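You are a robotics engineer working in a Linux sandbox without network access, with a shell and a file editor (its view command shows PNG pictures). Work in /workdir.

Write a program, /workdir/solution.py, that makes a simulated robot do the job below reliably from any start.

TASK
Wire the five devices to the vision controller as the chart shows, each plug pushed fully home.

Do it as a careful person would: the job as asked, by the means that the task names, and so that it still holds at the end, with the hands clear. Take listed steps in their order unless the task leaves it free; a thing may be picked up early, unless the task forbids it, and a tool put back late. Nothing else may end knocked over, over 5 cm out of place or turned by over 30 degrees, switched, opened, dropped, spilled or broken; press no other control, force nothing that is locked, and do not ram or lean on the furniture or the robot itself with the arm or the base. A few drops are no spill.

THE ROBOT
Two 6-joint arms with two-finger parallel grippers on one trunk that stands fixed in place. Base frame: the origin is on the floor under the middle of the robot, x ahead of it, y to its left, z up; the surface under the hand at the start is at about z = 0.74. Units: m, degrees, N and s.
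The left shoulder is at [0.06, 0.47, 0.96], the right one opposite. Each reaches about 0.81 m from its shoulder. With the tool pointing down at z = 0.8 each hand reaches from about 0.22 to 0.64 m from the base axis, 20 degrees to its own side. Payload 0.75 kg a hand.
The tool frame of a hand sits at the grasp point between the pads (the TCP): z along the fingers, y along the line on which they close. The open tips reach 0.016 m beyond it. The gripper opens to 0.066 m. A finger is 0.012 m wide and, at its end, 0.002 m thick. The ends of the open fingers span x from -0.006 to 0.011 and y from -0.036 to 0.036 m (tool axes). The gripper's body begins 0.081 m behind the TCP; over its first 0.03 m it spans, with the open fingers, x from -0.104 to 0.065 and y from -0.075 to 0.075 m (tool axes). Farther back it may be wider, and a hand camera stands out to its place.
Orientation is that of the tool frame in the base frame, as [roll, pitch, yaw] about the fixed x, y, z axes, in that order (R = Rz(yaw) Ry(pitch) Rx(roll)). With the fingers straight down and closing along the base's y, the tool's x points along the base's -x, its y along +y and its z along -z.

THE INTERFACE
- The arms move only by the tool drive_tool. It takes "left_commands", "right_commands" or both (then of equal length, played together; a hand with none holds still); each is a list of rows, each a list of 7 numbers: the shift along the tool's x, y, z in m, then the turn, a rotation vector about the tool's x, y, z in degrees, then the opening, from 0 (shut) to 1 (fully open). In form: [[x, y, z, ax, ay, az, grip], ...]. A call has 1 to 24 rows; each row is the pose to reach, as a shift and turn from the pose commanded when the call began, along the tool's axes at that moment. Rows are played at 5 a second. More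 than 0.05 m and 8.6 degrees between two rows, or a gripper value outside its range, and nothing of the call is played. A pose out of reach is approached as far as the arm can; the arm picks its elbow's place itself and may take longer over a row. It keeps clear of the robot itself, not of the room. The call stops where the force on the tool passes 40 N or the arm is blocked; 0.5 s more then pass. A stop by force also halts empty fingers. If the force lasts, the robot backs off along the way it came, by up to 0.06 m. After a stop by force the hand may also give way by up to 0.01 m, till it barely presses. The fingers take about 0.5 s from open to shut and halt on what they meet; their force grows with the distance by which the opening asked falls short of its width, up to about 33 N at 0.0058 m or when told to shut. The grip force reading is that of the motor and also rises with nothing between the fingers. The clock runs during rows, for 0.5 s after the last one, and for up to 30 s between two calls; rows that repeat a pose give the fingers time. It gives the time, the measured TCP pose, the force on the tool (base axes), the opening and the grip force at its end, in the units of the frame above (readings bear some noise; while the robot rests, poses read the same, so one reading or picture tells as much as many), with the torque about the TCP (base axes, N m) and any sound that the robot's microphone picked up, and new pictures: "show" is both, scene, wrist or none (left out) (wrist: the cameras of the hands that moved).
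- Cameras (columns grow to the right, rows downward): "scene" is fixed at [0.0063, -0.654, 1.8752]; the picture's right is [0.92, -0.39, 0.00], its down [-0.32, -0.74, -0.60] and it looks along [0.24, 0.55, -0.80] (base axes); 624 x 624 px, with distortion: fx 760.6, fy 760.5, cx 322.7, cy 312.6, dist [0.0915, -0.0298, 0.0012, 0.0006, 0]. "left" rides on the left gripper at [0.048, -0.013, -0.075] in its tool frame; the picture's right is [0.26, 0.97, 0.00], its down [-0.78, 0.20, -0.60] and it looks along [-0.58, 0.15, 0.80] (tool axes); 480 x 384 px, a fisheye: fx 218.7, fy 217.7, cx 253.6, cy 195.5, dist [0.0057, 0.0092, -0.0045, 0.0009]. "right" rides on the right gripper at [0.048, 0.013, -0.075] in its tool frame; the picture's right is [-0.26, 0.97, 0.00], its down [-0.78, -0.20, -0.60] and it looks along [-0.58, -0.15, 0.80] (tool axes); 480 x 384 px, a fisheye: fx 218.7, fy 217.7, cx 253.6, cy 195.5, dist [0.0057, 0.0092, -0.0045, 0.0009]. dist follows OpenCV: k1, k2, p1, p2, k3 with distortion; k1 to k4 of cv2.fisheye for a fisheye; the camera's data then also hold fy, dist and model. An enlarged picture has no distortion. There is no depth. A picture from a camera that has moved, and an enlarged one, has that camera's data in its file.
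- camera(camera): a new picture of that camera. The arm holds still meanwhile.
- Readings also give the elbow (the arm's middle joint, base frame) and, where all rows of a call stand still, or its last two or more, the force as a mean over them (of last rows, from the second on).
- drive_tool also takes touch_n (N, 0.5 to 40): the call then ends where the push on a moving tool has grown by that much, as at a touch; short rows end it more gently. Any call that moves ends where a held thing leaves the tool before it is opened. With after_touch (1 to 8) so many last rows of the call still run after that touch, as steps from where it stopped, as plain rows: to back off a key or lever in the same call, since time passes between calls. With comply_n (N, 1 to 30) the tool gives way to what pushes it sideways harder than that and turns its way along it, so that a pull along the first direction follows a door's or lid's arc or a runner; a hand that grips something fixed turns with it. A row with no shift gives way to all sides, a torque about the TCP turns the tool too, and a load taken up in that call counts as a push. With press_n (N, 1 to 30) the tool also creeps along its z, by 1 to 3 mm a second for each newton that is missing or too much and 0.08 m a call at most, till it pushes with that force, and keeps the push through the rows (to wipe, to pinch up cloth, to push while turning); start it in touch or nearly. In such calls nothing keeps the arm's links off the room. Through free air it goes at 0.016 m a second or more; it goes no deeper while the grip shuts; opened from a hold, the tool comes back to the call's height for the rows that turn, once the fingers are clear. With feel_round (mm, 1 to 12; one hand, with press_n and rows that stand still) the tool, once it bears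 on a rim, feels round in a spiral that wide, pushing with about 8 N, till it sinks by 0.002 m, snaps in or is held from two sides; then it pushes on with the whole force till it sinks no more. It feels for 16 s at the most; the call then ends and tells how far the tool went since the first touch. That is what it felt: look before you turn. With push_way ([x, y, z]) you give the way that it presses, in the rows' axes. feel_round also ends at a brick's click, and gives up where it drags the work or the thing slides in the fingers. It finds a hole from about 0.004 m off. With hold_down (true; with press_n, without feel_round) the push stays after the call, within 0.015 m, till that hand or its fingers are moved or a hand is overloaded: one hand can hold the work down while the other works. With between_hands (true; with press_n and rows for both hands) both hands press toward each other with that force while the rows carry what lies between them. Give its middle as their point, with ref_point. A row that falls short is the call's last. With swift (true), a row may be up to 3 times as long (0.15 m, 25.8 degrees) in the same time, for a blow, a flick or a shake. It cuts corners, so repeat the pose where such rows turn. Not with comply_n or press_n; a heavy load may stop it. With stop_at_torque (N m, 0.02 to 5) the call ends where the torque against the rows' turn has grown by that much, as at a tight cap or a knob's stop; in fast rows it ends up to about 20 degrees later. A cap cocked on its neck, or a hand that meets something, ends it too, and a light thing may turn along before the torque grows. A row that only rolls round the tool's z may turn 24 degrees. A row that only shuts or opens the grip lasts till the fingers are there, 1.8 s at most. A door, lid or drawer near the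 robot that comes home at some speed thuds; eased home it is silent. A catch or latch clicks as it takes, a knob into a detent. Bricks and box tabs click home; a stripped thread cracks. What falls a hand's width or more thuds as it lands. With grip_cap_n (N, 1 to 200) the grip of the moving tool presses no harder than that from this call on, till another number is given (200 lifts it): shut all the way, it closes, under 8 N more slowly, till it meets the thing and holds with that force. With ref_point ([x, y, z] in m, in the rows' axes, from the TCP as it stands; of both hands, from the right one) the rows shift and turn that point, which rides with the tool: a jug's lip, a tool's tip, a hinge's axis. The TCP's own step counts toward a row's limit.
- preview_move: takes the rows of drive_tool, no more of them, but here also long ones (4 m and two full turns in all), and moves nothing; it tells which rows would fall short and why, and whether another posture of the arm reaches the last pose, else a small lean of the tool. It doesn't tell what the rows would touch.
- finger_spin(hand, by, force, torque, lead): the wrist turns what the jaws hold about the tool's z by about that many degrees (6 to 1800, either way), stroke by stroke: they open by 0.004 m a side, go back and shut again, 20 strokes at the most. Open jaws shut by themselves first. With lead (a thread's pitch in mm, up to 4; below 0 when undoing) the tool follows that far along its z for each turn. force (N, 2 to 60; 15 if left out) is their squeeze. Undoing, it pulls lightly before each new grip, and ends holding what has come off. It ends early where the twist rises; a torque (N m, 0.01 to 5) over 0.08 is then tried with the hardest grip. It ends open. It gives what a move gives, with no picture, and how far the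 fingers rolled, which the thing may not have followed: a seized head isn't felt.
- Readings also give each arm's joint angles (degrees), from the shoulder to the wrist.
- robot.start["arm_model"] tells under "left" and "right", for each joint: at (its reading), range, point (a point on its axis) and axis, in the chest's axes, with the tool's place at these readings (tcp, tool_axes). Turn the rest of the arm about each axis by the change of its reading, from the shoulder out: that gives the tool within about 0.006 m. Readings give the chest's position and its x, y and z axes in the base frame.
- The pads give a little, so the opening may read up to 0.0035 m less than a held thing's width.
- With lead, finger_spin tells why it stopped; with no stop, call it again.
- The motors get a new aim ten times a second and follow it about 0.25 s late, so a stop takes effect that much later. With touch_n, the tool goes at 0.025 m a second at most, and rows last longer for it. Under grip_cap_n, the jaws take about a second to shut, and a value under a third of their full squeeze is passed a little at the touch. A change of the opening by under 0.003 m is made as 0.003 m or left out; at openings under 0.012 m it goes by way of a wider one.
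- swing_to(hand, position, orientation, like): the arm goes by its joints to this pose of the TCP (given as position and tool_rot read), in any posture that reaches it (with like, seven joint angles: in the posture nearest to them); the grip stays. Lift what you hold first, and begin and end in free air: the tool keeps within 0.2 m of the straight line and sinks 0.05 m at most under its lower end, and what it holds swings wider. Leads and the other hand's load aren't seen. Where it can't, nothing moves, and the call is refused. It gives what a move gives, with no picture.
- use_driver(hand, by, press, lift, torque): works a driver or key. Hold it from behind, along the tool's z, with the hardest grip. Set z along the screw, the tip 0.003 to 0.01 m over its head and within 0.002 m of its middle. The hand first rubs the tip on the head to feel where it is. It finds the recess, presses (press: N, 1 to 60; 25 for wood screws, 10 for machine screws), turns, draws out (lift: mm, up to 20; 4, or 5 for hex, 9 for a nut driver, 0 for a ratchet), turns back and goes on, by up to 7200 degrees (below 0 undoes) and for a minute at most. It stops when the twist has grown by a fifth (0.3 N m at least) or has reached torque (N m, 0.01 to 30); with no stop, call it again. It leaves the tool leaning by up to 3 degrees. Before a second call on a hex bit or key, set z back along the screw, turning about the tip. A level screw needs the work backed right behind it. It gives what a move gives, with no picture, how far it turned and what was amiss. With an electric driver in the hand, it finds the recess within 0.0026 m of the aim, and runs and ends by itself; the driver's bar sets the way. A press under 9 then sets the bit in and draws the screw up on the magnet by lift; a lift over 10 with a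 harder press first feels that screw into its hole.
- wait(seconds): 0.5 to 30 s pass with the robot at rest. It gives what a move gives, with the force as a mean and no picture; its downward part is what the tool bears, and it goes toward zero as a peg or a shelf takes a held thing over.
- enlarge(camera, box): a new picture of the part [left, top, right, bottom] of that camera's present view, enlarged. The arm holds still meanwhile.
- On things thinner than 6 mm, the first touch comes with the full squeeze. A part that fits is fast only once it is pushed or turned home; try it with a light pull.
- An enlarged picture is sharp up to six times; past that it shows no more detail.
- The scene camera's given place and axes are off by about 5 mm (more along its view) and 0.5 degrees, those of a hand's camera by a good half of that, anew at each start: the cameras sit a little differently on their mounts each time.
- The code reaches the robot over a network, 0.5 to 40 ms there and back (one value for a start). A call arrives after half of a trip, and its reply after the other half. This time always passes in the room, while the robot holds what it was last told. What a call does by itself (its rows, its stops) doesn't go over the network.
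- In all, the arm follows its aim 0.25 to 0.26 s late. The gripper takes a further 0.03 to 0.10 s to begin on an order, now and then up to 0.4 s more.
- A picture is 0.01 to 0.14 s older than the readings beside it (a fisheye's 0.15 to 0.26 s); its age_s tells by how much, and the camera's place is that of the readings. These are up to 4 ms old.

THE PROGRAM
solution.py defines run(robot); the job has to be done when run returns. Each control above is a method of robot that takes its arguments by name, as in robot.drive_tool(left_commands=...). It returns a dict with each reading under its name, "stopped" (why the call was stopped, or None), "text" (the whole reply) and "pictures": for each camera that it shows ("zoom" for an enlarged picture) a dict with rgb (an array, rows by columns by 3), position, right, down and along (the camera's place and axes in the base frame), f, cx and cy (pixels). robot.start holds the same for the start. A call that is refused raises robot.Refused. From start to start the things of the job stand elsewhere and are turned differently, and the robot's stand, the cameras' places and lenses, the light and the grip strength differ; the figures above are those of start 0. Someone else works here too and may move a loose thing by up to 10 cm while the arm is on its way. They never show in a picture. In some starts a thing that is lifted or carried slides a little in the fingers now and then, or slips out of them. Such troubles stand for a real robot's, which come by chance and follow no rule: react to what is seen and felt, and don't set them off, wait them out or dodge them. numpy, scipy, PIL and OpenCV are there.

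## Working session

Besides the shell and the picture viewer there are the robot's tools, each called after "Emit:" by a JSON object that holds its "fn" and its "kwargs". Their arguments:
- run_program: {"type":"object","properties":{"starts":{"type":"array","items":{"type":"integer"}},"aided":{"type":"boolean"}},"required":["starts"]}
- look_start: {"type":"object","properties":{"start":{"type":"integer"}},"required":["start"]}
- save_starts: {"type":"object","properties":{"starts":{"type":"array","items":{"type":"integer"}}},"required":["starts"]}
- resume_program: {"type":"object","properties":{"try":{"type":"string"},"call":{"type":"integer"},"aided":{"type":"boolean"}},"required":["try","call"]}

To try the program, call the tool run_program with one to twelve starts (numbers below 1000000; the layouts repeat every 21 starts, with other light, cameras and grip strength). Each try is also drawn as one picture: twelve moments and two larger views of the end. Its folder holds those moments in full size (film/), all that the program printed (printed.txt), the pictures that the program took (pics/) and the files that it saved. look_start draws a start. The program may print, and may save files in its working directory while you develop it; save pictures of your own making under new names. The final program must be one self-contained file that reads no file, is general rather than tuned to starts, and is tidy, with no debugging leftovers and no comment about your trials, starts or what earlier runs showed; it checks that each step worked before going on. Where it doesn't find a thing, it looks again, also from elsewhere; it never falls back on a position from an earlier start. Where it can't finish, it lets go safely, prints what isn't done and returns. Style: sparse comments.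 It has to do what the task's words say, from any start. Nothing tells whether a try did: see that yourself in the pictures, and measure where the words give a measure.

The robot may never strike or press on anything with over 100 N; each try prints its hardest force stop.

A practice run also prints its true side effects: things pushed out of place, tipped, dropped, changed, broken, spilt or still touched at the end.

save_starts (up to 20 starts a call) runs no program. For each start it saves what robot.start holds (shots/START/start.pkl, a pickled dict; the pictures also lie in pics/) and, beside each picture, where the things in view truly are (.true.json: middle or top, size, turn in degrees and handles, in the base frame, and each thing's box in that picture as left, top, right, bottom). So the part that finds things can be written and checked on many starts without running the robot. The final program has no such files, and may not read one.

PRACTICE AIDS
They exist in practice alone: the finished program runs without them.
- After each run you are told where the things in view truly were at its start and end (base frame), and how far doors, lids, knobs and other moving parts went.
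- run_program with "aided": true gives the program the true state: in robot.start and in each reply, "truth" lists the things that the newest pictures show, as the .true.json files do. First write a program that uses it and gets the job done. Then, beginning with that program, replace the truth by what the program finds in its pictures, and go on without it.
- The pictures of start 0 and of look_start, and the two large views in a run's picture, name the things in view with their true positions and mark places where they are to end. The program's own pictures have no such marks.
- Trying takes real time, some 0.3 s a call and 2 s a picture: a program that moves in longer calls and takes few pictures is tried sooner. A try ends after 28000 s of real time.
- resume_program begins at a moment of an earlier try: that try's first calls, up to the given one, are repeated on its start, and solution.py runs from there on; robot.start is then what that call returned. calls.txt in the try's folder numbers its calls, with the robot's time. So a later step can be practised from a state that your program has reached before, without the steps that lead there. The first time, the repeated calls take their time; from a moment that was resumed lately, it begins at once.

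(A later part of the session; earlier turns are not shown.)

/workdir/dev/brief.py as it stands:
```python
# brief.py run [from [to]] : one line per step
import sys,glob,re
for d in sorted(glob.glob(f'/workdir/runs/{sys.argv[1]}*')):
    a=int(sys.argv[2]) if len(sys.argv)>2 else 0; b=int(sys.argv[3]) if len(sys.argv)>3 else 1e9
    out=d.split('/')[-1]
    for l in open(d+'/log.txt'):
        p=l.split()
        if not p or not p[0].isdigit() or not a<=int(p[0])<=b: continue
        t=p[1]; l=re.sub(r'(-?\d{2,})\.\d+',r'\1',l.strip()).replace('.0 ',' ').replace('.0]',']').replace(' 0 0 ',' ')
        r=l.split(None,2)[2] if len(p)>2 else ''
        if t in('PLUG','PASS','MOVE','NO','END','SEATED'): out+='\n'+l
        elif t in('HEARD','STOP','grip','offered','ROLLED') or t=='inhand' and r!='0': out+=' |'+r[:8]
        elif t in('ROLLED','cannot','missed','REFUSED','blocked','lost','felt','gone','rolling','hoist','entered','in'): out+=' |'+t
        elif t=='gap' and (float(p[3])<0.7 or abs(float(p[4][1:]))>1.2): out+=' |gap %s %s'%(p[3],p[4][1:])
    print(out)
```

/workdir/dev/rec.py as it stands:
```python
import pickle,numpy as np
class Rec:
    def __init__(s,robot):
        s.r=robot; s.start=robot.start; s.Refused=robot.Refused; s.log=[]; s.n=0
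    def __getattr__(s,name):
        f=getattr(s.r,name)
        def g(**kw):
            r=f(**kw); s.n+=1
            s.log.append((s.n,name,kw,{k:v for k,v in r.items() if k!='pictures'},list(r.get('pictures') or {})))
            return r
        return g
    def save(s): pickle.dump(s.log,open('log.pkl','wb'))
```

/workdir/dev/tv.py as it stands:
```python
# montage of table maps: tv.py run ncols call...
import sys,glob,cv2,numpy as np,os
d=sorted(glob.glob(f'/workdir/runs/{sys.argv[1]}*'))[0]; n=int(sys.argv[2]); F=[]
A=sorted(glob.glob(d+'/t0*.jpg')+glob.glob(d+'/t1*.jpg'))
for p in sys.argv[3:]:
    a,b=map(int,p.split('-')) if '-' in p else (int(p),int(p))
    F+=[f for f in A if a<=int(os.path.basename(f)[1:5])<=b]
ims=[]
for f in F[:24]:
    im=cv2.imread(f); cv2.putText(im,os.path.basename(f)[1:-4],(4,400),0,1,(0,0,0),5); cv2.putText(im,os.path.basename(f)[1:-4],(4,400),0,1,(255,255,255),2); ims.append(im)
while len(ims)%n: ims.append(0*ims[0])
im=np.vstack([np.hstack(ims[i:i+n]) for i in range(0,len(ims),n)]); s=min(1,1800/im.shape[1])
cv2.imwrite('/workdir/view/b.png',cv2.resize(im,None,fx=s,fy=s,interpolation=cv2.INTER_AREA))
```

View /workdir/view/a1.png

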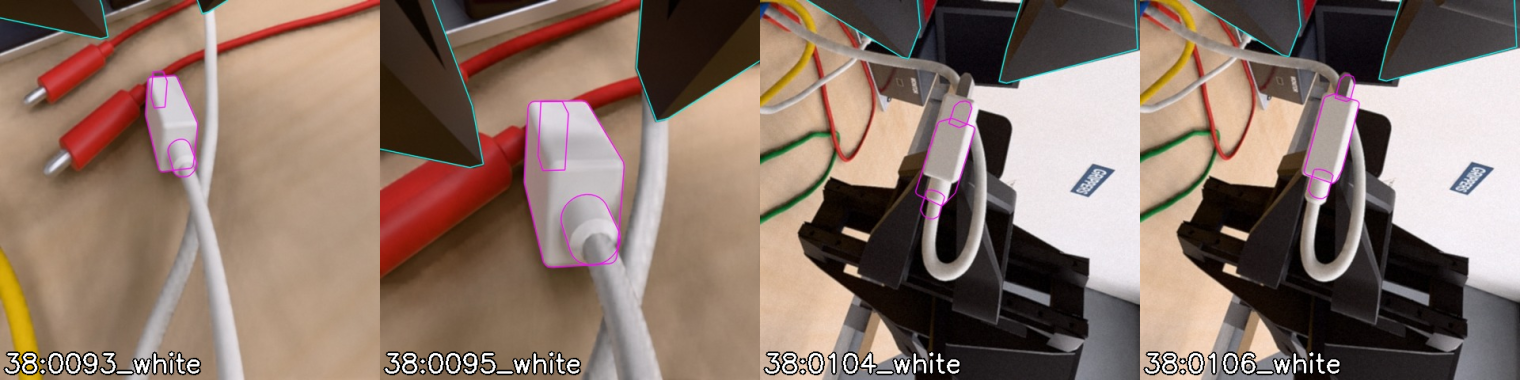

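View /workdir/view/a2.png

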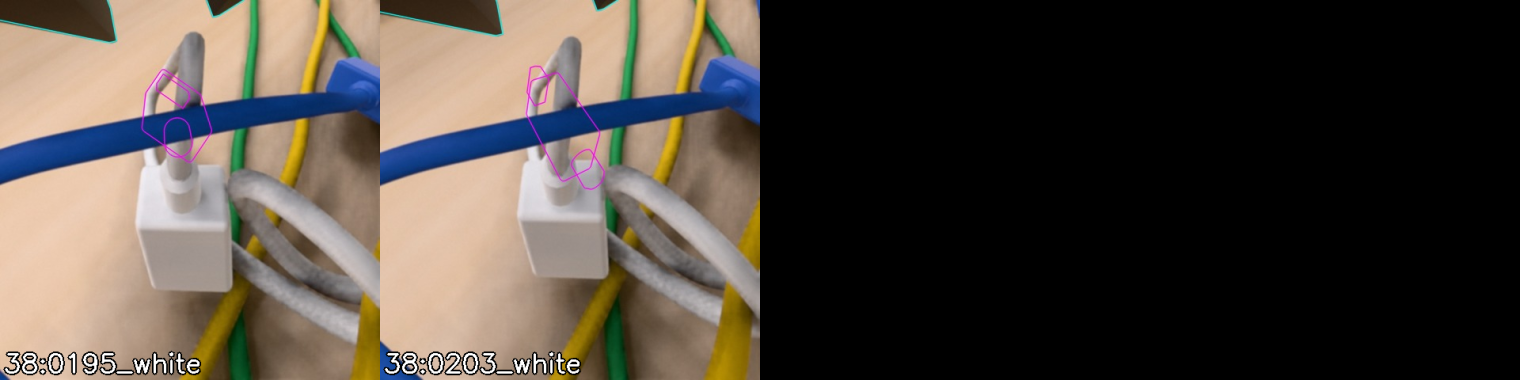

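View /workdir/view/a3.png

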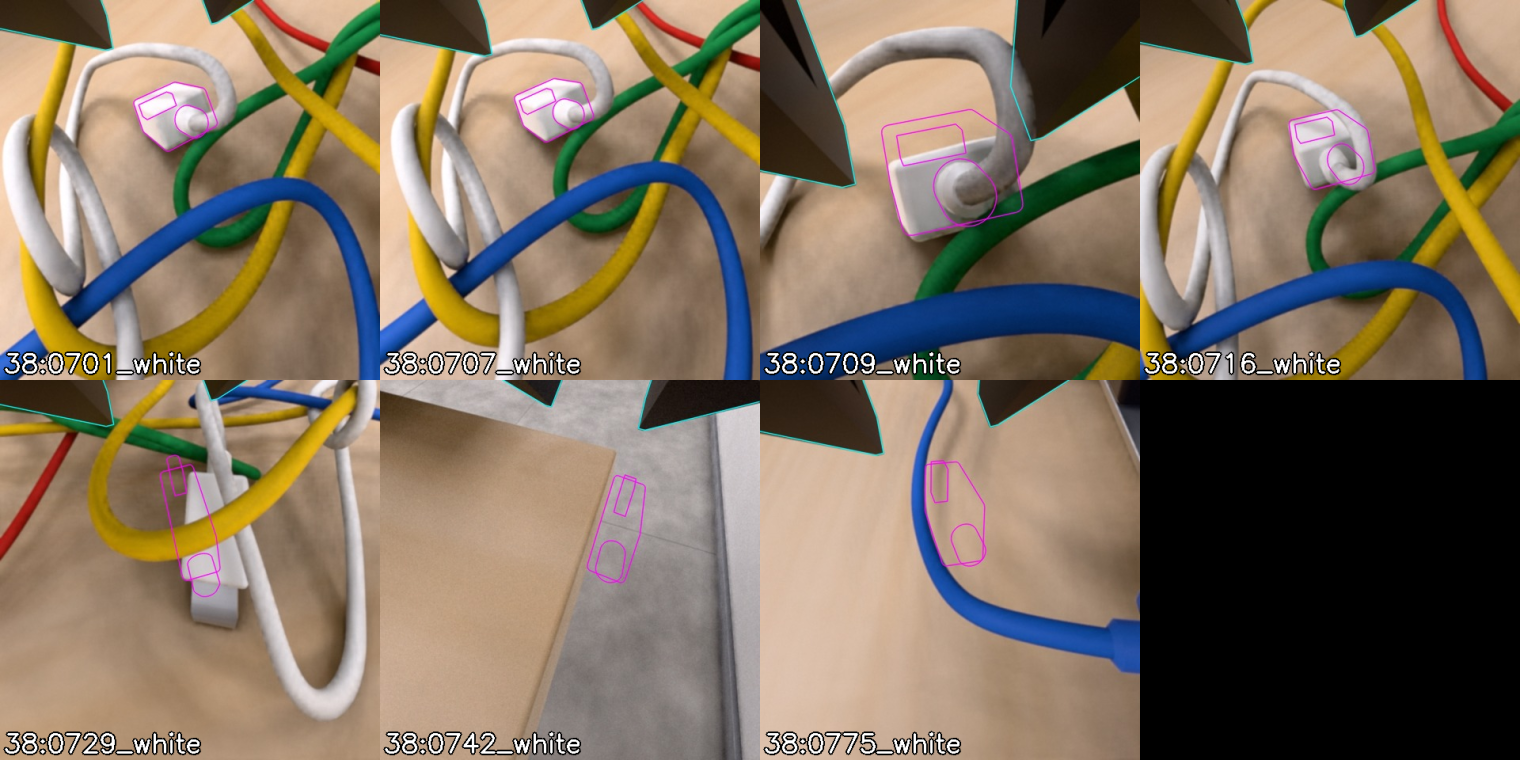

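```bash
cd /workdir; python3 dev/tv.py 027_start38 3 170-215 695-815; ls runs/027_start38 | head -30
```

```text
calls.txt
ck0038.pkl
ck0065.pkl
ck0081.pkl
ck0087.pkl
ck0115.pkl
ck0121.pkl
ck0133.pkl
ck0139.pkl
ck0152.pkl
ck0169.pkl
ck0188.pkl
ck0195.pkl
ck0203.pkl
ck0210.pkl
ck0224.pkl
ck0240.pkl
ck0271.pkl
ck0317.pkl
ck0362.pkl
ck0378.pkl
ck0384.pkl
ck0399.pkl
ck0406.pkl
ck0422.pkl
ck0429.pkl
ck0472.pkl
ck0504.pkl
ck0525.pkl
ck0564.pkl
```

View /workdir/view/b.png

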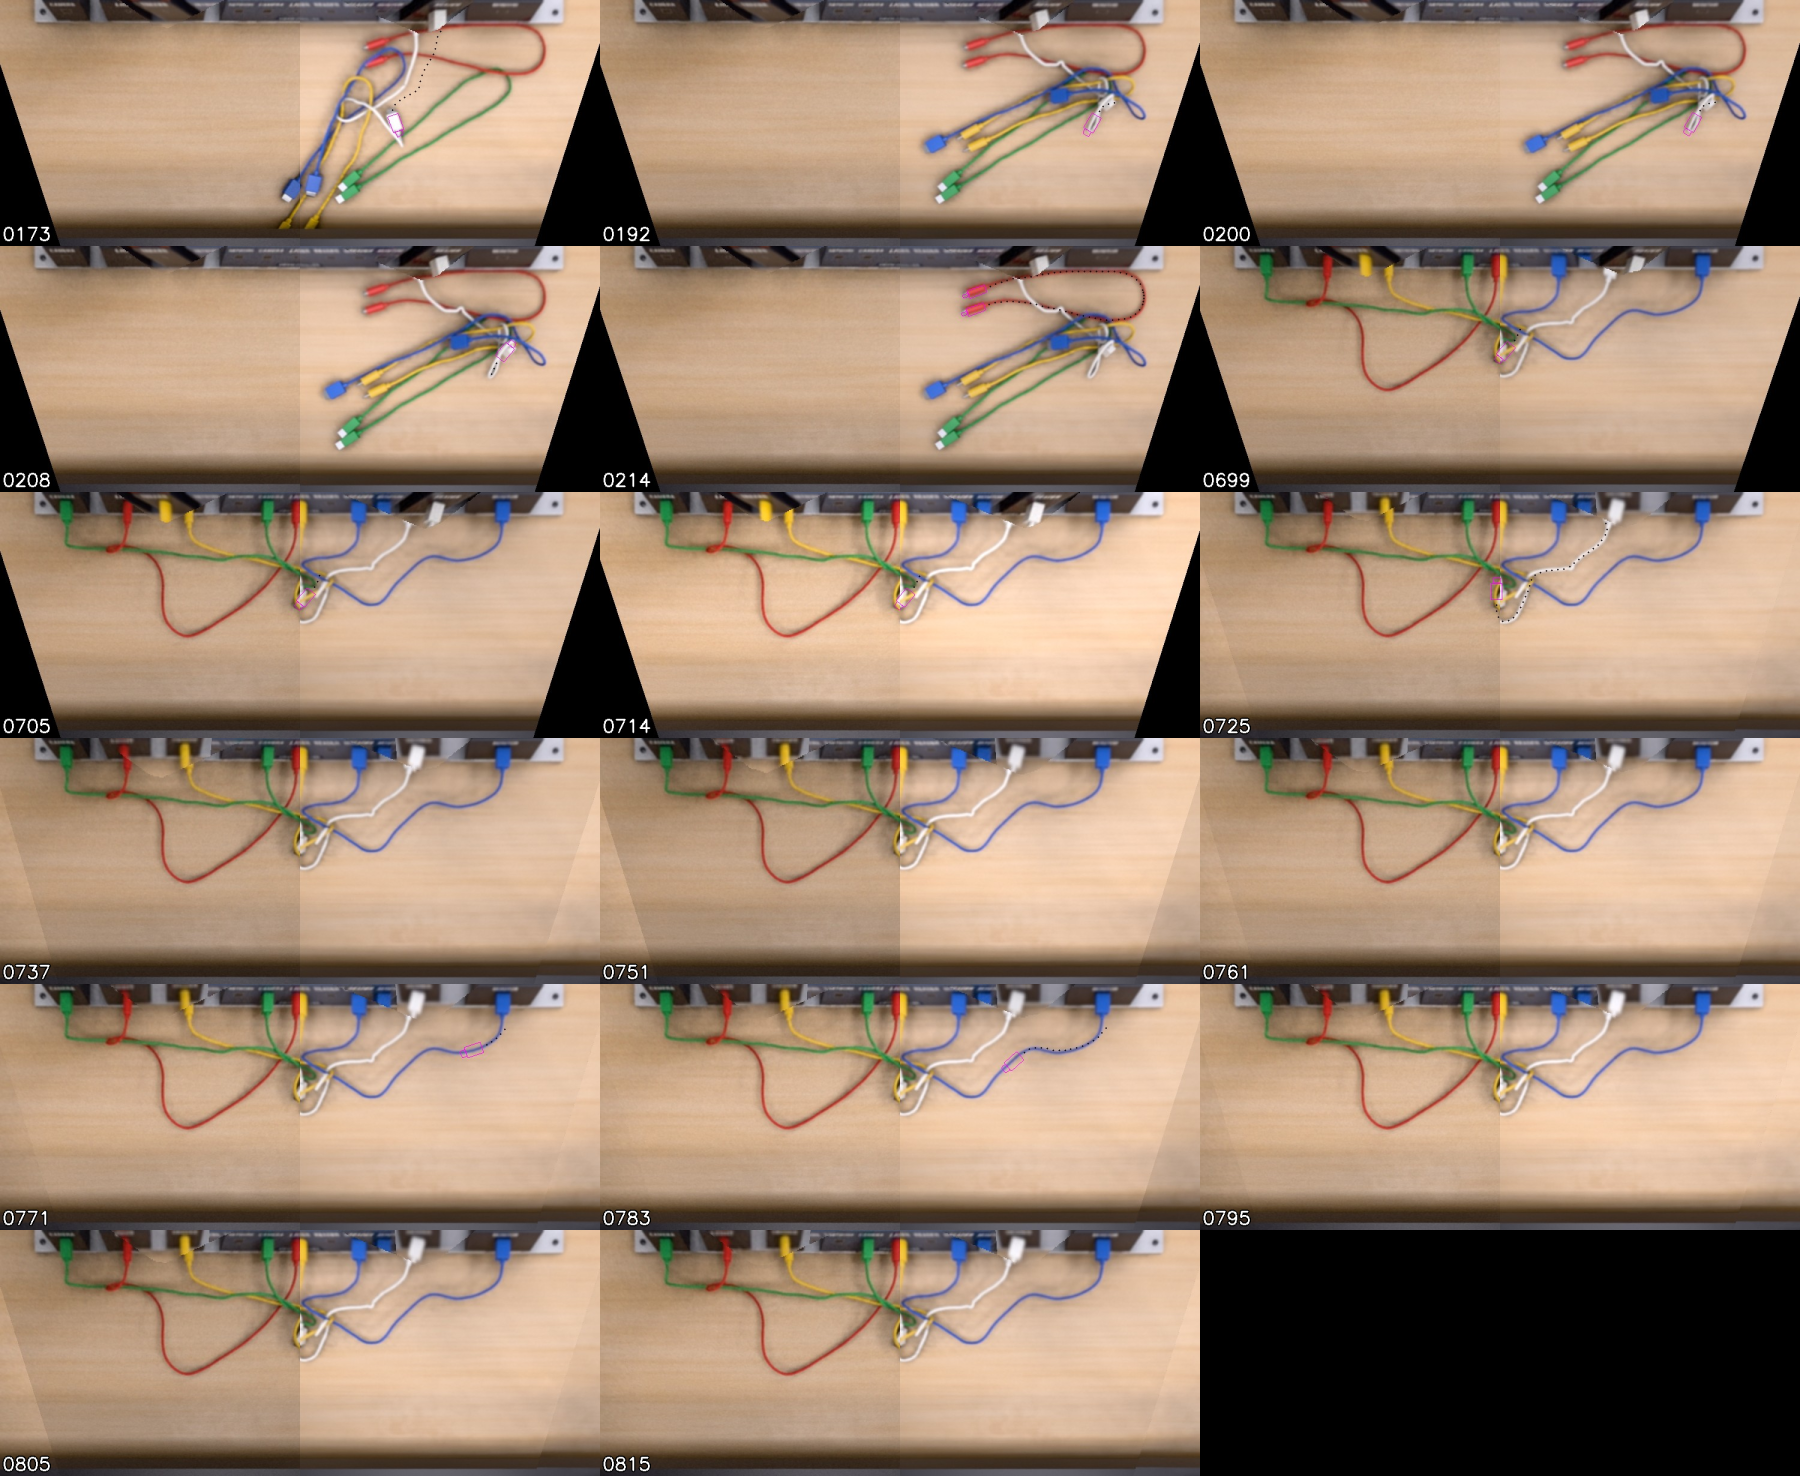

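```bash
cd /workdir; for s in 32 37 28 29; do python3 dev/brief.py 027_start$s | cut -c1-200; done
```

```text
027_start32
40 MOVE white left -0.195 [411 106 -50] (0.016, 0) [10 0] to [330 -75 -81] |16
55 PLUG white right -0.195 [331 -76 -80] (0.016, 0) [25 0 -0 0] |17 |snap
86 PLUG white right -0.066 [500 90 10] (0.021, 0) [40 10 -0 0] |cannot
92 MOVE white left -0.066 [499 90 8.6] (0.016, 0) [30 0] to [418 -104 -51] |16
107 MOVE white right -0.066 [435 -126 -70] (0.016, 0) [20 0] to [420 -225 -89] |16
122 PLUG white right -0.066 [422 -222 -80] (0.016, 0) [30 0 -0 0] |16 |missed |felt |snap
162 MOVE red right 0.28 [444 -124 110] (0.016, 0) [20 0] to [285 60 151] |11
178 PLUG red left 0.28 [290 64 140] (0.016, 0) [20 0] |11 |snap
210 PLUG red right 0.022 [446 -150 -80] (0.016, 0) [30 10 15 0] |11 |snap
239 PLUG blue right -0.11 [253 -90 -150] (0.016, 0) [30 0 -0 0] |19 |snap |felt
273 PLUG blue right -0.33 [197 -7.4 170] (0.016, 0) [20 0 -0 0] |20 |felt |snap
306 PLUG yellow left -0.022 [357 -2 -80] (0.016, 0) [25 0 -15 0] |11 |snap
336 MOVE yellow left 0.188 [471 -2.2 -30] (0.016, 0) [30 0] to [405 195 36] |11
351 PLUG yellow left 0.188 [404 198 40] (0.016, 0) [25 0] |11 |snap
381 MOVE green right 0.375 [217 -178 105] tow 0.075 [0 20] to [270 -240 117] |0
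395 MOVE green right 0.375 [218 -199 104] tow 0.095 [0 20] to [315 -390 112] |3.2
411 MOVE green right 0.066 [287 -238 120] (0.016, 0) [30 0] to [345 90 76] |13
427 MOVE green right 0.375 [192 -254 170] (0.016, 0) [20 0] to [300 105 71] |13
444 PLUG green left 0.375 [296 103 80] (0.016, 0) [20 0] |13 |snap
478 MOVE green left 0.066 [294 48 -29] tow 0.065 [10 0] to [360 180 -79] |2.7
494 MOVE green left 0.066 [388 78 -80] (0.037, 0.0) [10 0] to [345 75 -93] |6
509 PLUG green left 0.066 [348 72 -90] (0.016, 0) [30 0] |13 |snap |gap 0.689 -0.8 |gap 0.633 -0.2 |gap 0.803 -1.4 |gap 0.686 0.6
623 SEATED 10 {'green': 0, 'red': 0, 'yellow': 0, 'white': 0, 'blue': 0}
625 END real 3.06e+03 cpu 188
027_start37
40 MOVE white left -0.195 [447 38 -110] (0.016, 0) [20 10] to [300 -45 -155] |17
56 PLUG white right -0.195 [301 -49 -140] (0.016, 0) [25 0 -0 0] |17 |snap |in |gap 0.132 -8.7 |gap 0.12 -2.5 |gap 0.153 -9.8 |gap 0.202 -2.8
97 MOVE white right -0.066 [513 -49 -60] (0.037, 0.0) [10 30] to [300 -150 179] |5.7 |right st
112 MOVE white right -0.066 [508 -47 -70] (0.037, 0.0) [10 30] to [300 -150 168] |6.3
129 PLUG white right -0.066 [307 -76 180] (0.016, 0) [30 0 -0 0] |18 |missed |missed |missed |snap |felt
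198 PLUG red right 0.022 [433 -191 120] (0.016, 0) [30 -10 15 0] |11 |entered |gap 0.935 -3.7 |gap 0 0.0 |gap 0 0.0 |gap 0 -0.0
248 PLUG red right 0.022 [462 17 80] (0.016, 0) [30 -10 15 0] |11 |missed |snap
293 MOVE red right 0.28 [352 -165 -170] (0.009, 0.004) [10 0] to [375 75 91] |gone
301 MOVE red right 0.28 [451 -86 61] tow 0.095 [10 0] to [270 60 109] |3.3 |pop, pop |gap 0.143 -8.9 |gap 0.14 -9.2 |gap 0.138 -1.7 |gap 0.132 -3.0 |gap 0 0.0 |gap 0 0.0 |gap 0 0.0 |gap 0 0.0
337 PLUG white right -0.066 [236 123 130] (0.016, 0) [30 0 -0 0] |17 |snap |felt
367 MOVE red right 0.28 [310 -78 90] (0.016, 0) [20 0] to [375 90 35] |11
383 PLUG red left 0.28 [376 79 30] (0.016, 0) [25 0] |11 |snap
411 PLUG red right 0.022 [484 43 80] (0.016, 0) [30 -20 15 0] |11 |snap
447 MOVE blue left -0.11 [339 17 -80] (0.016, 0) [20 0] to [390 -90 -53] |20
462 PLUG blue right -0.11 [386 -92 -60] (0.016, 0) [25 0 -0 0] |19 |snap
494 MOVE blue left -0.33 [297 3.6 -80] (0.016, 0) [20 0] to [300 -90 -75] |20
510 PLUG blue right -0.33 [292 -89 -80] (0.016, 0) [20 0 -0 0] |19 |snap
544 PLUG yellow right -0.022 [182 52 180] (0.016, 0.004) [25 0 -0 0] |gone
558 PLUG yellow left 0.188 [191 -75 -170] (0.016, 0) [25 0] |11 |left sto |missed |snap
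611 PLUG yellow left -0.022 [197 67 170] (0.016, 0) [30 0 -15 0] |11 |snap
647 PLUG green left 0.066 [368 -12 20] (0.016, 0) [30 0] |gone
659 MOVE green left 0.066 [330 -4.3 -34] tow 0.075 [10 0] to [420 225 -94] |3.5
677 MOVE green left 0.066 [455 102 70] (0.009, 0.004) [10 0] to [420 135 65] |14
693 MOVE green left 0.066 [419 132 90] (0.023, 0.004) [10 0] to [420 180 98] |18
699 PLUG green left 0.066 [417 137 91] (0.023, 0.004) [25 18] |14 |snap
738 MOVE green right 0.375 [373 4.9 52] tow 0.145 [10 0] to [285 -30 56] |3
760 MOVE green left 0.375 [418 70 -90] (0.003, 0) [30 0] to [315 105 -122] |gone
772 MOVE green left 0.375 [463 96 7.3] cord 0.045 [10 0] to [412 104 -22] |2.6 |pop |left sto |gap 0 0.0 |gap 0 0.0 |gap 0.0242 -2.0 |gap 0 0.0
835 PLUG green left 0.066 [480 90 0] (0.016, 0) [30 0] |14 |snap
873 MOVE green right 0.375 [352 -38 48] tow 0.185 [10 0] to [420 -285 90] |1.9
891 MOVE green right 0.375 [432 -91 101] cord 0.055 [10 0] to [361 11 111] |2.6
908 PLUG green left 0.375 [288 35 180] (0.016, 0) [20 0] |13 |snap |gap 0.698 -0.2
966 SEATED 10 {'green': 0, 'red': 0, 'yellow': 0, 'white': 0, 'blue': 0}
968 END real 4.42e+03 cpu 245
027_start28
44 MOVE white left -0.195 [435 88 -110] (0.016, 0) [20 10] to [390 -90 -86] |17
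65 PLUG white right -0.195 [388 -89 -90] (0.016, 0) [20 0 -0 0] |-67
73 PLUG white right -0.195 [386 -89 -94] (0.023, 0) [20 10 -0 -67] |17 |snap
102 MOVE white left -0.066 [508 23 -40] (0.021, 0) [30 10] to [405 -105 -65] |17
117 PLUG white right -0.066 [453 -102 -60] (0.016, 0) [25 0 -0 0] |17 |felt |missed |snap |felt
156 MOVE red right 0.28 [282 -16 100] (0.016, 0) [20 0] to [300 90 74] |11
171 PLUG red left 0.28 [304 89 70] (0.016, 0) [20 0] |11 |snap
197 MOVE red right 0.022 [380 -40 40] (0.039, 0.0) [10 0] to [330 90 85] |6.2
213 PLUG red right 0.022 [372 52 90] (0.021, 0) [30 0 15 0] |11 |missed |snap |felt
255 MOVE blue left -0.33 [412 -38 -90] (0.016, 0) [30 0] to [390 -90 -73] |19
270 PLUG blue right -0.33 [386 -97 -90] (0.016, 0) [20 0 -0 0] |19 |snap
298 PLUG blue right -0.11 [397 -194 -60] (0.016, 0) [30 0 -0 0] |19 |felt |snap
328 PLUG yellow left -0.022 [200 131 -130] (0.016, 0) [30 -10 -15 0] |11 |felt |snap
365 PLUG yellow left 0.188 [197 126 170] (0.016, 0) [25 0] |11 |snap
396 MOVE green right 0.375 [232 -89 80] (0.016, 0.004) [0 10] to [270 60 57] |14
411 MOVE green right 0.066 [290 -43 80] (0.016, 0.004) [10 0] to [345 90 81] |13
426 PLUG green left 0.066 [348 93 80] (0.016, 0) [25 0] |13 |snap
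461 MOVE green left 0.375 [258 87 70] (0.016, 0.004) [10 10] to [300 195 64] |13
476 PLUG green left 0.375 [298 201 70] (0.016, 0) [20 0] |13 |snap
561 SEATED 10 {'green': 0, 'red': 0, 'yellow': 0, 'white': 0, 'blue': 0}
563 END real 2.78e+03 cpu 182
027_start29
40 MOVE white left -0.195 [462 32 -60] (0.016, 0) [20 0] to [375 -90 -87] |16
55 PLUG white right -0.195 [377 -86 -80] (0.016, 0) [20 0 -0 0] |17 |snap |felt
85 PLUG white right -0.066 [514 54 20] (0.016, 0) [35 0 -0 0] |16 |felt |missed |felt |snap
131 PLUG red right 0.022 [405 -140 80] (0.016, 0) [30 0 15 0] |blocked
137 PLUG red right 0.022 [408 -144 76] (0.016, 0.004) [30 0 15 0] |11 |snap
167 PLUG red left 0.28 [363 -41 50] (0.021, 0) [20 -20 0 0] |11 |snap
198 MOVE blue left -0.11 [342 53 -80] (0.016, 0) [20 0] to [360 -105 -81] |20
213 PLUG blue right -0.11 [354 -105 -90] (0.016, 0) [25 0 -0 0] |20 |snap |felt
242 MOVE blue left -0.33 [231 -0.2 -120] (0.016, 0) [30 -10] to [360 -90 -74] |20
257 PLUG blue right -0.33 [355 -88 -70] (0.016, 0) [20 0 -0 0] |20 |snap
286 PLUG yellow left 0.188 [352 -18 -130] (0.016, 0.004) [25 0]
298 PLUG yellow left 0.188 [357 -22 -120] (0.021, 0) [25 0] |11 |snap
329 PLUG yellow left -0.022 [364 58 -110] (0.016, 0) [30 0 -15 0] |11 |missed |missed |missed |missed
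399 PLUG yellow right -0.022 [357 -102 -80] (0.016, 0) [30 0 -0 0] |11 |snap
428 MOVE green right 0.375 [218 -71 110] (0.016, 0) [10 20] to [315 120 64] |16 |-21
443 PLUG green left 0.375 [309 115 70] (0.016, 0) [20 0] |13 |snap
482 PLUG green left 0.066 [310 -61 -60] (0.021, 0) [25 0] |13 |missed |missed |felt |snap
584 SEATED 10 {'green': 0, 'red': 0, 'yellow': 0, 'white': 0, 'blue': 0}
586 END real 2.86e+03 cpu 158
```

```bash
cd /workdir; for s in 39 24 31 22; do python3 dev/brief.py 027_start$s | cut -c1-200; done
```

```text
027_start39
40 MOVE white left -0.195 [385 30 -80] (0.016, 0) [20 0] to [315 -90 -76] |17
55 PLUG white right -0.195 [309 -90 -90] (0.016, 0) [25 0 -0 0] |16 |felt |snap
90 MOVE white right -0.066 [501 -196 -70] (0.037, 0.0) [20 10] to [420 -240 -76] |2.8
107 PLUG white right -0.066 [422 -250 -90] (0.016, 0) [30 0 -0 0] |17 |missed |missed |snap |felt
161 MOVE red right 0.28 [353 -82 80] (0.016, 0) [20 0] to [345 75 85] |11 |pop |gap 0.176 -1.8 |gap 0.195 -1.7 |gap 0.186 -2.1 |gap 0.275 -2.5
196 PLUG white right -0.195 [480 -160 -40] (0.016, 0) [25 0 -0 0] |16 |snap |felt
227 PLUG red left 0.28 [339 55 90] (0.016, 0) [20 0] |11 |snap
258 PLUG red right 0.022 [504 -8.2 10] (0.016, 0) [30 0 15 0] |11 |snap
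289 MOVE blue left -0.11 [248 18 -120] (0.016, 0.004) [20 0] to [300 -90 -68] |19
304 PLUG blue right -0.33 [247 -0.3 170] (0.016, 0) [20 0 -0 0] |19
325 PLUG blue right -0.11 [435 -218 -60] (0.016, 0) [30 0 -0 0] |20 |missed |snap
363 PLUG blue right -0.33 [293 -14 100] (0.016, 0) [20 0 -0 0] |89
369 PASS blue left -0.33 [297 -17 93] (0.003, 0) [-30 0 89 20] |10 |90 |0.972 0. |0.908 0. |19 [-2.4 |snap
410 PLUG yellow left 0.188 [227 16 -110] (0.016, 0) [25 -10 0 0] |11 |felt |snap
448 MOVE yellow left -0.022 [187 24 -110] (0.039, 0.0) [20 -30] to [300 -75 -63] |6
463 PLUG yellow right -0.022 [290 -79 -80] (0.016, 0) [30 0 -0 0] |11 |snap
494 MOVE green right 0.375 [215 -141 104] cord 0.025 [10 20] to [327 30 76] |3.2
511 PLUG green left 0.375 [225 -64 150] (0.016, 0) [20 20 0 0] |16 |-21
525 PLUG green left 0.375 [226 -66 150] (0.023, 0) [20 30 0 -21] |14 |-32 |0.662 0. |0.97 0.9 |13 [5.7  |0.912 0. |0.894 0. |13 [0.1  |snap
593 PLUG green left 0.066 [347 127 -110] (0.016, 0.004) [30 0] |14 |snap
663 SEATED 10 {'green': 0, 'red': 0, 'yellow': 0, 'white': 0, 'blue': 0}
665 END real 3.14e+03 cpu 181
027_start24
40 MOVE white right -0.195 [454 -53 -120] (0.016, 0) [-20 0] to [420 -210 -103] |16 |in |gap 0.164 -2.6 |gap 0.201 -2.4 |gap 0.2 -3.3 |gap 0.22 -3.7
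63 PLUG white right -0.195 [418 -154 -110] (0.016, 0) [20 0 -0 0] |16 |snap
91 PLUG white right -0.066 [513 -80 -40] (0.016, 0) [35 10 -0 0] |17 |snap |felt
122 MOVE red right 0.28 [469 -185 90] (0.039, 0.0) [10 0] to [375 75 82] |5.6 |pop |gap 0.928 -2.5 |snap
153 PLUG red left 0.28 [378 73 80] (0.016, 0) [20 0] |11 |snap
183 PLUG red right 0.022 [423 -243 -80] (0.016, 0) [30 0 15 0] |11 |snap
214 MOVE blue left -0.11 [444 -4.4 -40] (0.009, 0.004) [10 0] to [330 -90 -81] |gone
220 MOVE blue right -0.33 [410 38 120] (0.011, 0) [30 0] to [315 -60 154] |-61
226 MOVE blue left -0.11 [445 -4.8 -40] (0.003, 0) [30 0] to [345 -90 -77] |gone
236 MOVE blue right -0.11 [410 32 114] (0.011, 0) [30 0] to [334 -138 167] |gone
250 MOVE blue right -0.11 [409 31 113] (0.009, 0.004) [20 0] to [334 -139 167] |19
268 PLUG blue right -0.33 [356 -168 -50] (0.016, 0) [20 0 -0 0] |19
285 PLUG blue right -0.33 [398 -148 -10] (0.016, 0) [20 0 -0 0] |19 |snap
314 MOVE blue right -0.11 [406 -85 20] (0.037, 0.0) [10 0] to [420 -135 4] |5.9
329 PLUG blue right -0.11 [425 -128 20] (0.016, 0) [25 0 -0 0] |19 |snap
361 PLUG yellow left 0.188 [344 -24 -70] (0.016, 0) [25 0] |11 |snap
390 PLUG yellow right -0.022 [318 -37 -60] (0.016, 0) [25 0 -0 0] |11 |felt |missed |missed |missed |missed |thud
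445 MOVE yellow right -0.022 [283 -171 -80] (0.016, 0.004) [10 0] to [420 -255 -57] |0
458 MOVE yellow right -0.022 [285 -172 -80] (0.039, 0.0) [10 0] to [420 -255 -57] |5.9
473 PLUG yellow right -0.022 [411 -256 -70] (0.016, 0) [30 0 -0 0] |11 |snap
507 MOVE green right 0.066 [222 -79 107] hoist 0.015 [0 20] 9 to [358 -292 774] |blocked
517 MOVE green right 0.375 [286 -204 123] tow 0.125 [10 0] to [360 -435 114] |3.3
534 MOVE green right 0.066 [234 -118 130] (0.016, 0) [30 0] to [375 135 81] |13
550 PLUG green left 0.066 [375 130 80] (0.016, 0) [25 0] |13 |snap
579 MOVE green right 0.375 [268 -190 100] (0.016, 0) [30 0] to [360 135 64] |-52
587 MOVE green right 0.375 [267 -189 100] (0.016, 0) [30 0] to [358 137 64] |13 |-52
604 PLUG green left 0.375 [356 138 70] (0.016, 0) [20 0] |13 |entered |gap 0.918 -1.6 |snap
681 SEATED 10 {'green': 0, 'red': 0, 'yellow': 0, 'white': 0, 'blue': 0}
683 END real 2.97e+03 cpu 225
027_start31
40 MOVE white left -0.195 [462 -2.1 -70] (0.016, 0) [30 0] to [390 -90 -71] |17
55 PLUG white right -0.195 [388 -88 -70] (0.016, 0) [25 0 -0 0] |17 |snap |felt
83 PLUG white right -0.066 [508 16 30] (0.016, 0) [30 0 -0 0] |17 |snap |felt
112 PLUG red right 0.022 [422 -214 70] (0.016, 0) [30 0 15 0] |11 |snap |felt
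140 MOVE red right 0.28 [358 -154 50] (0.016, 0) [10 0] to [285 75 63] |11
153 MOVE red right 0.28 [349 -145 50] (0.016, 0) [10 0] to [285 75 59] |11
168 PLUG red left 0.28 [283 94 80] (0.016, 0) [25 0] |11 |snap
196 MOVE blue left -0.11 [347 124 -110] (0.016, 0) [30 0] to [330 -120 -81] |20
211 PLUG blue right -0.11 [324 -117 -90] (0.016, 0) [30 0 -0 0] |19 |snap |felt
242 MOVE blue left -0.33 [296 137 -130] (0.016, 0) [30 0] to [300 -105 -80] |19
259 PLUG blue right -0.33 [293 -108 -80] (0.016, 0) [20 0 -0 0] |19 |snap
285 PLUG yellow left -0.022 [283 4.6 -120] (0.016, 0) [30 0 -15 0] |11 |snap
315 MOVE yellow left 0.188 [367 11 -90] (0.039, 0.0) [10 0] to [360 75 -58] |5.9
331 PLUG yellow left 0.188 [379 98 -40] (0.016, 0) [20 0] |11 |snap
361 PLUG green left 0.066 [322 68 -10] (0.016, 0.004) [30 0] |72
367 PLUG green left 0.066 [312 60 -28] (0.023, 0.004) [30 72] |13 |left sto
386 PLUG green left 0.066 [387 107 150] (0.016, 0) [25 0] |26
394 PLUG green left 0.066 [384 109 151] (0.023, 0) [25 26] |17 |25 |0.933 0. |0.737 0. |0 [-3.7  |0.78 0.8 |0.793 0. |0 [0.3 0
434 PLUG green left 0.066 [319 159 170] (0.016, 0) [30 0] |26
442 PLUG green left 0.066 [315 156 178] (0.023, 0) [30 26] |14 |snap
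478 MOVE green left 0.375 [302 86 160] (0.016, 0.004) [10 0] to [300 135 169] |14
496 PLUG green left 0.375 [302 145 160] (0.016, 0) [20 0] |14 |snap
557 SEATED 10 {'green': 0, 'red': 0, 'yellow': 0, 'white': 0, 'blue': 0}
559 END real 2.76e+03 cpu 159
027_start22
44 MOVE white left -0.195 [458 63 -100] (0.016, 0) [20 10] to [390 -90 -90] |17
61 PLUG white right -0.195 [389 -92 -90] (0.016, 0) [20 0 -0 0] |17 |snap
93 PLUG white right -0.066 [506 21 -10] (0.016, 0) [30 10 -0 0] |16 |felt |missed |snap |felt
131 PLUG red left 0.28 [358 -25 60] (0.021, 0) [20 -20 0 0] |blocked
137 MOVE red right 0.28 [375 -16 77] (0.023, 0.004) [10 0] to [328 88 94] |10 |right st
152 PLUG red right 0.022 [378 -16 80] (0.021, 0) [30 0 15 0] |cannot
158 PLUG red right 0.022 [358 -23 60] (0.016, 0) [30 10 15 0] |11 |snap
186 PLUG red left 0.28 [411 50 90] (0.016, 0) [20 -20 0 0] |11 |snap
226 MOVE blue left -0.11 [347 193 -102] tow 0.085 [10 0] to [420 300 -121] |3
244 MOVE blue left -0.11 [408 202 -100] (0.016, 0) [30 0] to [360 -90 -90] |blocked
250 MOVE blue left -0.11 [407 205 -101] (0.016, 0.004) [10 0] to [344 -71 -92] |19
265 PLUG blue right -0.11 [342 -71 -100] (0.016, 0) [20 0 -0 0] |19 |snap
296 MOVE blue left -0.33 [374 181 -178] tow 0.075 [10 0] to [375 285 -121] |3.4
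315 MOVE blue left -0.33 [362 181 -140] (0.037, 0.0) [10 0] to [300 -90 -66] |6.1
330 PLUG blue right -0.33 [305 -90 -60] (0.016, 0) [20 0 -0 0] |19 |snap
361 PLUG yellow left -0.022 [199 48 -120] (0.016, 0) [30 -20 -15 0] |11 |snap
396 PLUG yellow left 0.188 [423 91 10] (0.016, 0) [25 0] |blocked
408 PLUG yellow left 0.188 [423 89 6.1] (0.016, 0.004) [25 0] |11 |snap
436 MOVE green right 0.375 [205 -98 100] (0.037, 0.0) [10 20] to [300 90 83] |6.1
451 MOVE green right 0.066 [271 -159 110] (0.016, 0) [30 0] to [345 90 95] |14
467 PLUG green left 0.375 [313 86 60] (0.016, 0) [20 0] |13 |snap
502 PLUG green left 0.066 [442 119 110] (0.016, 0) [20 -10 0 0] |14 |snap
562 SEATED 10 {'green': 0, 'red': 0, 'yellow': 0, 'white': 0, 'blue': 0}
564 END real 2.55e+03 cpu 179
```

```bash
cd /workdir; grep -n "" runs/027_start32/printed.txt | awk -F: '{print}' | sed -n '/^[0-9]*:\[\? *53[0-9]/,$p' | cut -c1-200 | head -120; head -c 600 runs/027_start32/printed.txt
```

```text
All ten plugs are home.
```

```bash
cd /workdir; cat dev/hook.py dev/full.py dev/res.py build.py; cat dev/brief.py
```

```text
# ---- development hooks
import sys,os,pickle,time
sys.path.insert(0,'/workdir/dev')
from rec import Rec
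np.set_printoptions(precision=2,suppress=True,linewidth=200)
U=np.repeat([1000,1/DEG],3)
REC=[None]
def ncall(): return REC[0].n if REC[0] else 0
def fmt(v):
    if isinstance(v,np.ndarray) and v.shape==(4,4): v=untwist(v)*U
    if isinstance(v,np.ndarray): return '['+' '.join('%.1f'%x for x in v.ravel())+']'
    return '%.3g'%v if isinstance(v,(float,np.floating)) else str(v)
def log(*a):
    if REC[0] is None: print(*map(fmt,a)); return
    with open('log.txt','a') as f: print('%d'%ncall(),*map(fmt,a),file=f)
def lie(P):
    return np.r_[P[:3,3]*1000,Rotation.from_matrix(P[:3,:3]).as_euler('xyz',degrees=True)]
def show_table(job,views,ends):
    grid=table_grid((0.15,-0.5),(0.56,0.5),MM,CORD_Z); im=np.zeros(grid.shape,np.uint8)
    for v in views[::-1]:
        ok=(v.read(v.open,grid)>0.9)&((grid[...,1]*v.eye[1]>0)|(im.sum(-1)==0)); im[ok]=v.read(v.pic.rgb,grid)[ok]
    px=lambda X:np.int32((np.asarray(X)[...,:2]-[0.15,-0.5])*1000)
    for e in ends:
        for F in e.cord[::2]: cv2.circle(im,tuple(map(int,px(F[:3,3]))),1,(0,0,0),-1)
        if e.seen: cv2.polylines(im,[cv2.convexHull(px(place(e.plug,S))) for S in (e.kind.body,e.kind.pin)],True,(255,0,255),1)
        else: cv2.circle(im,tuple(map(int,px(e.plug[:3,3]))),8,(255,0,255),1)
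    im=np.ascontiguousarray(im.transpose(1,0,2)[::-1,::-1,::-1])
    cv2.imwrite('t%04d.jpg'%ncall() if REC[0] else '/workdir/view/t.jpg',im,[1,90])
def keep(tag,arm,pic,kind,P):
    if REC[0] is None: return
    with open('k%04d_%s_%s.pkl'%(ncall(),tag,kind.colour),'wb') as f: Pk(f).dump((pic,arm.camera,arm.wood,arm.finger_covers(pic),P))
def show(tag,pic,*items,mask=None):
    if REC[0] is None: return
    im=pic.rgb.copy()
    if mask is not None: im[(mask>0.5)&(np.indices(mask.shape).sum(0)%4==0)]=(255,0,255)
    for k,(T,solids) in enumerate(items):
        for S in solids:
            cv2.polylines(im,[np.int32(hull(pic,T,S)[1]*16)],True,[(255,0,255),(0,255,255),(255,255,0)][k%3],1,cv2.LINE_AA,4)
    cv2.imwrite('d%04d_%s.jpg'%(ncall(),tag),im[::-1,::-1,::-1],[1,92])
def show_plug(arm,pic,kind,P):
    show(kind.colour,pic,(inv(arm.camera)@P,[kind.body,kind.sleeve,kind.pin]),(inv(arm.mount),fingers(arm.width)))
class Pk(pickle.Pickler):
    def persistent_id(s,o):
        if isinstance(o,Rec): return 'robot'
        if isinstance(o,Kind): return o.colour
        if o is CORD: return 'cord'
        if o is BOOT: return 'boot'
    def reducer_override(s,o):
        if type(o).__name__ in globals() and globals()[type(o).__name__] is type(o) and not isinstance(o,(Rec,Kind)) and hasattr(o,'__dict__') and type(o).__module__==__name__:
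            d=o.__dict__
            if isinstance(o,Picture): d={**d,'gray':None}
            return mk,(type(o).__name__,),d
        return NotImplemented
import hookhelp
mk=hookhelp.mk; hookhelp.G=globals()
def checkpoint(obj,tag=''):
    if REC[0] is None: return
    with open('ck%04d.pkl'%ncall(),'wb') as f: Pk(f).dump(obj)
    log('CHECKPOINT',tag)
def restore(robot,path):
    class Up(pickle.Unpickler):
        def persistent_load(s,k): return robot if k=='robot' else CORD if k=='cord' else BOOT if k=='boot' else KINDS[k]
    hookhelp.made.clear(); o=Up(open(path,'rb')).load()
    for p in hookhelp.made:
        if isinstance(p,Picture): p.gray=p.rgb.astype(np.float32).mean(2)
    if robot is not None: robot.n=int(path[-8:-4])
    return o
def record(robot):
    REC[0]=Rec(robot); return REC[0]


main=run
def run(robot):
    robot=record(robot); t=time.time()
    try: main(robot)
    finally:
        robot.save(); log('END real',time.time()-t,'cpu',time.process_time())


def run(robot):
    import glob
    t=time.time(); now=robot.start['time']; found=None
    for line in open('/workdir/dev/resume.txt'):
        d,n=line.split(); d='/workdir/runs/'+d
        for l in open(d+'/calls.txt'):
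            p=l.split()
            if p and p[0]==n and abs(float(p[1])-now)<0.16: found=d,int(n)
    robot=record(robot); job=restore(robot,'%s/ck%04d.pkl'%found)
    job.phantoms=getattr(job,'phantoms',[]); job.close_ups=[]; job.failed=[]; job.steps=dict.fromkeys(job.steps,0)
    try:
        kind=next(KINDS[c] for c in ORDER if job.free_sockets(KINDS[c]))
        for _ in range(7):
            if job.free_sockets(kind):
                checkpoint(job,kind.colour); job.steps[kind.colour]+=1; job.step(kind)
        log('SEATED',len(job.seated)); show_table(job, job.overlook(0.17), [])
    finally:
        robot.save(); log('END real',time.time()-t,'cpu',time.process_time())
import glob,sys,re
parts=sorted(glob.glob('/workdir/src/[0-9]*.py'))
s=''.join(open(p).read() for p in parts)
hook=open('/workdir/dev/hook.py').read()
open('/workdir/dev/sol.py','w').write(s+hook)
if len(sys.argv)>1:
    if sys.argv[1]=='final':
        s=''.join(l for l in s.splitlines(True) if not l.rstrip().endswith('#D'))
    else:
        s+=hook+open(sys.argv[1]).read()
    open('/workdir/solution.py','w').write(s)
# brief.py run [from [to]] : one line per step
import sys,glob,re
for d in sorted(glob.glob(f'/workdir/runs/{sys.argv[1]}*')):
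    a=int(sys.argv[2]) if len(sys.argv)>2 else 0; b=int(sys.argv[3]) if len(sys.argv)>3 else 1e9
    out=d.split('/')[-1]
    for l in open(d+'/log.txt'):
        p=l.split()
        if not p or not p[0].isdigit() or not a<=int(p[0])<=b: continue
        t=p[1]; l=re.sub(r'(-?\d{2,})\.\d+',r'\1',l.strip()).replace('.0 ',' ').replace('.0]',']').replace(' 0 0 ',' ')
        r=l.split(None,2)[2] if len(p)>2 else ''
        if t in('PLUG','PASS','MOVE','NO','END','SEATED'): out+='\n'+l
        elif t in('HEARD','STOP','grip','offered','ROLLED') or t=='inhand' and r!='0': out+=' |'+r[:8]
        elif t in('ROLLED','cannot','missed','REFUSED','blocked','lost','felt','gone','rolling','hoist','entered','in'): out+=' |'+t
        elif t=='gap' and (float(p[3])<0.7 or abs(float(p[4][1:]))>1.2): out+=' |gap %s %s'%(p[3],p[4][1:])
    print(out)
```

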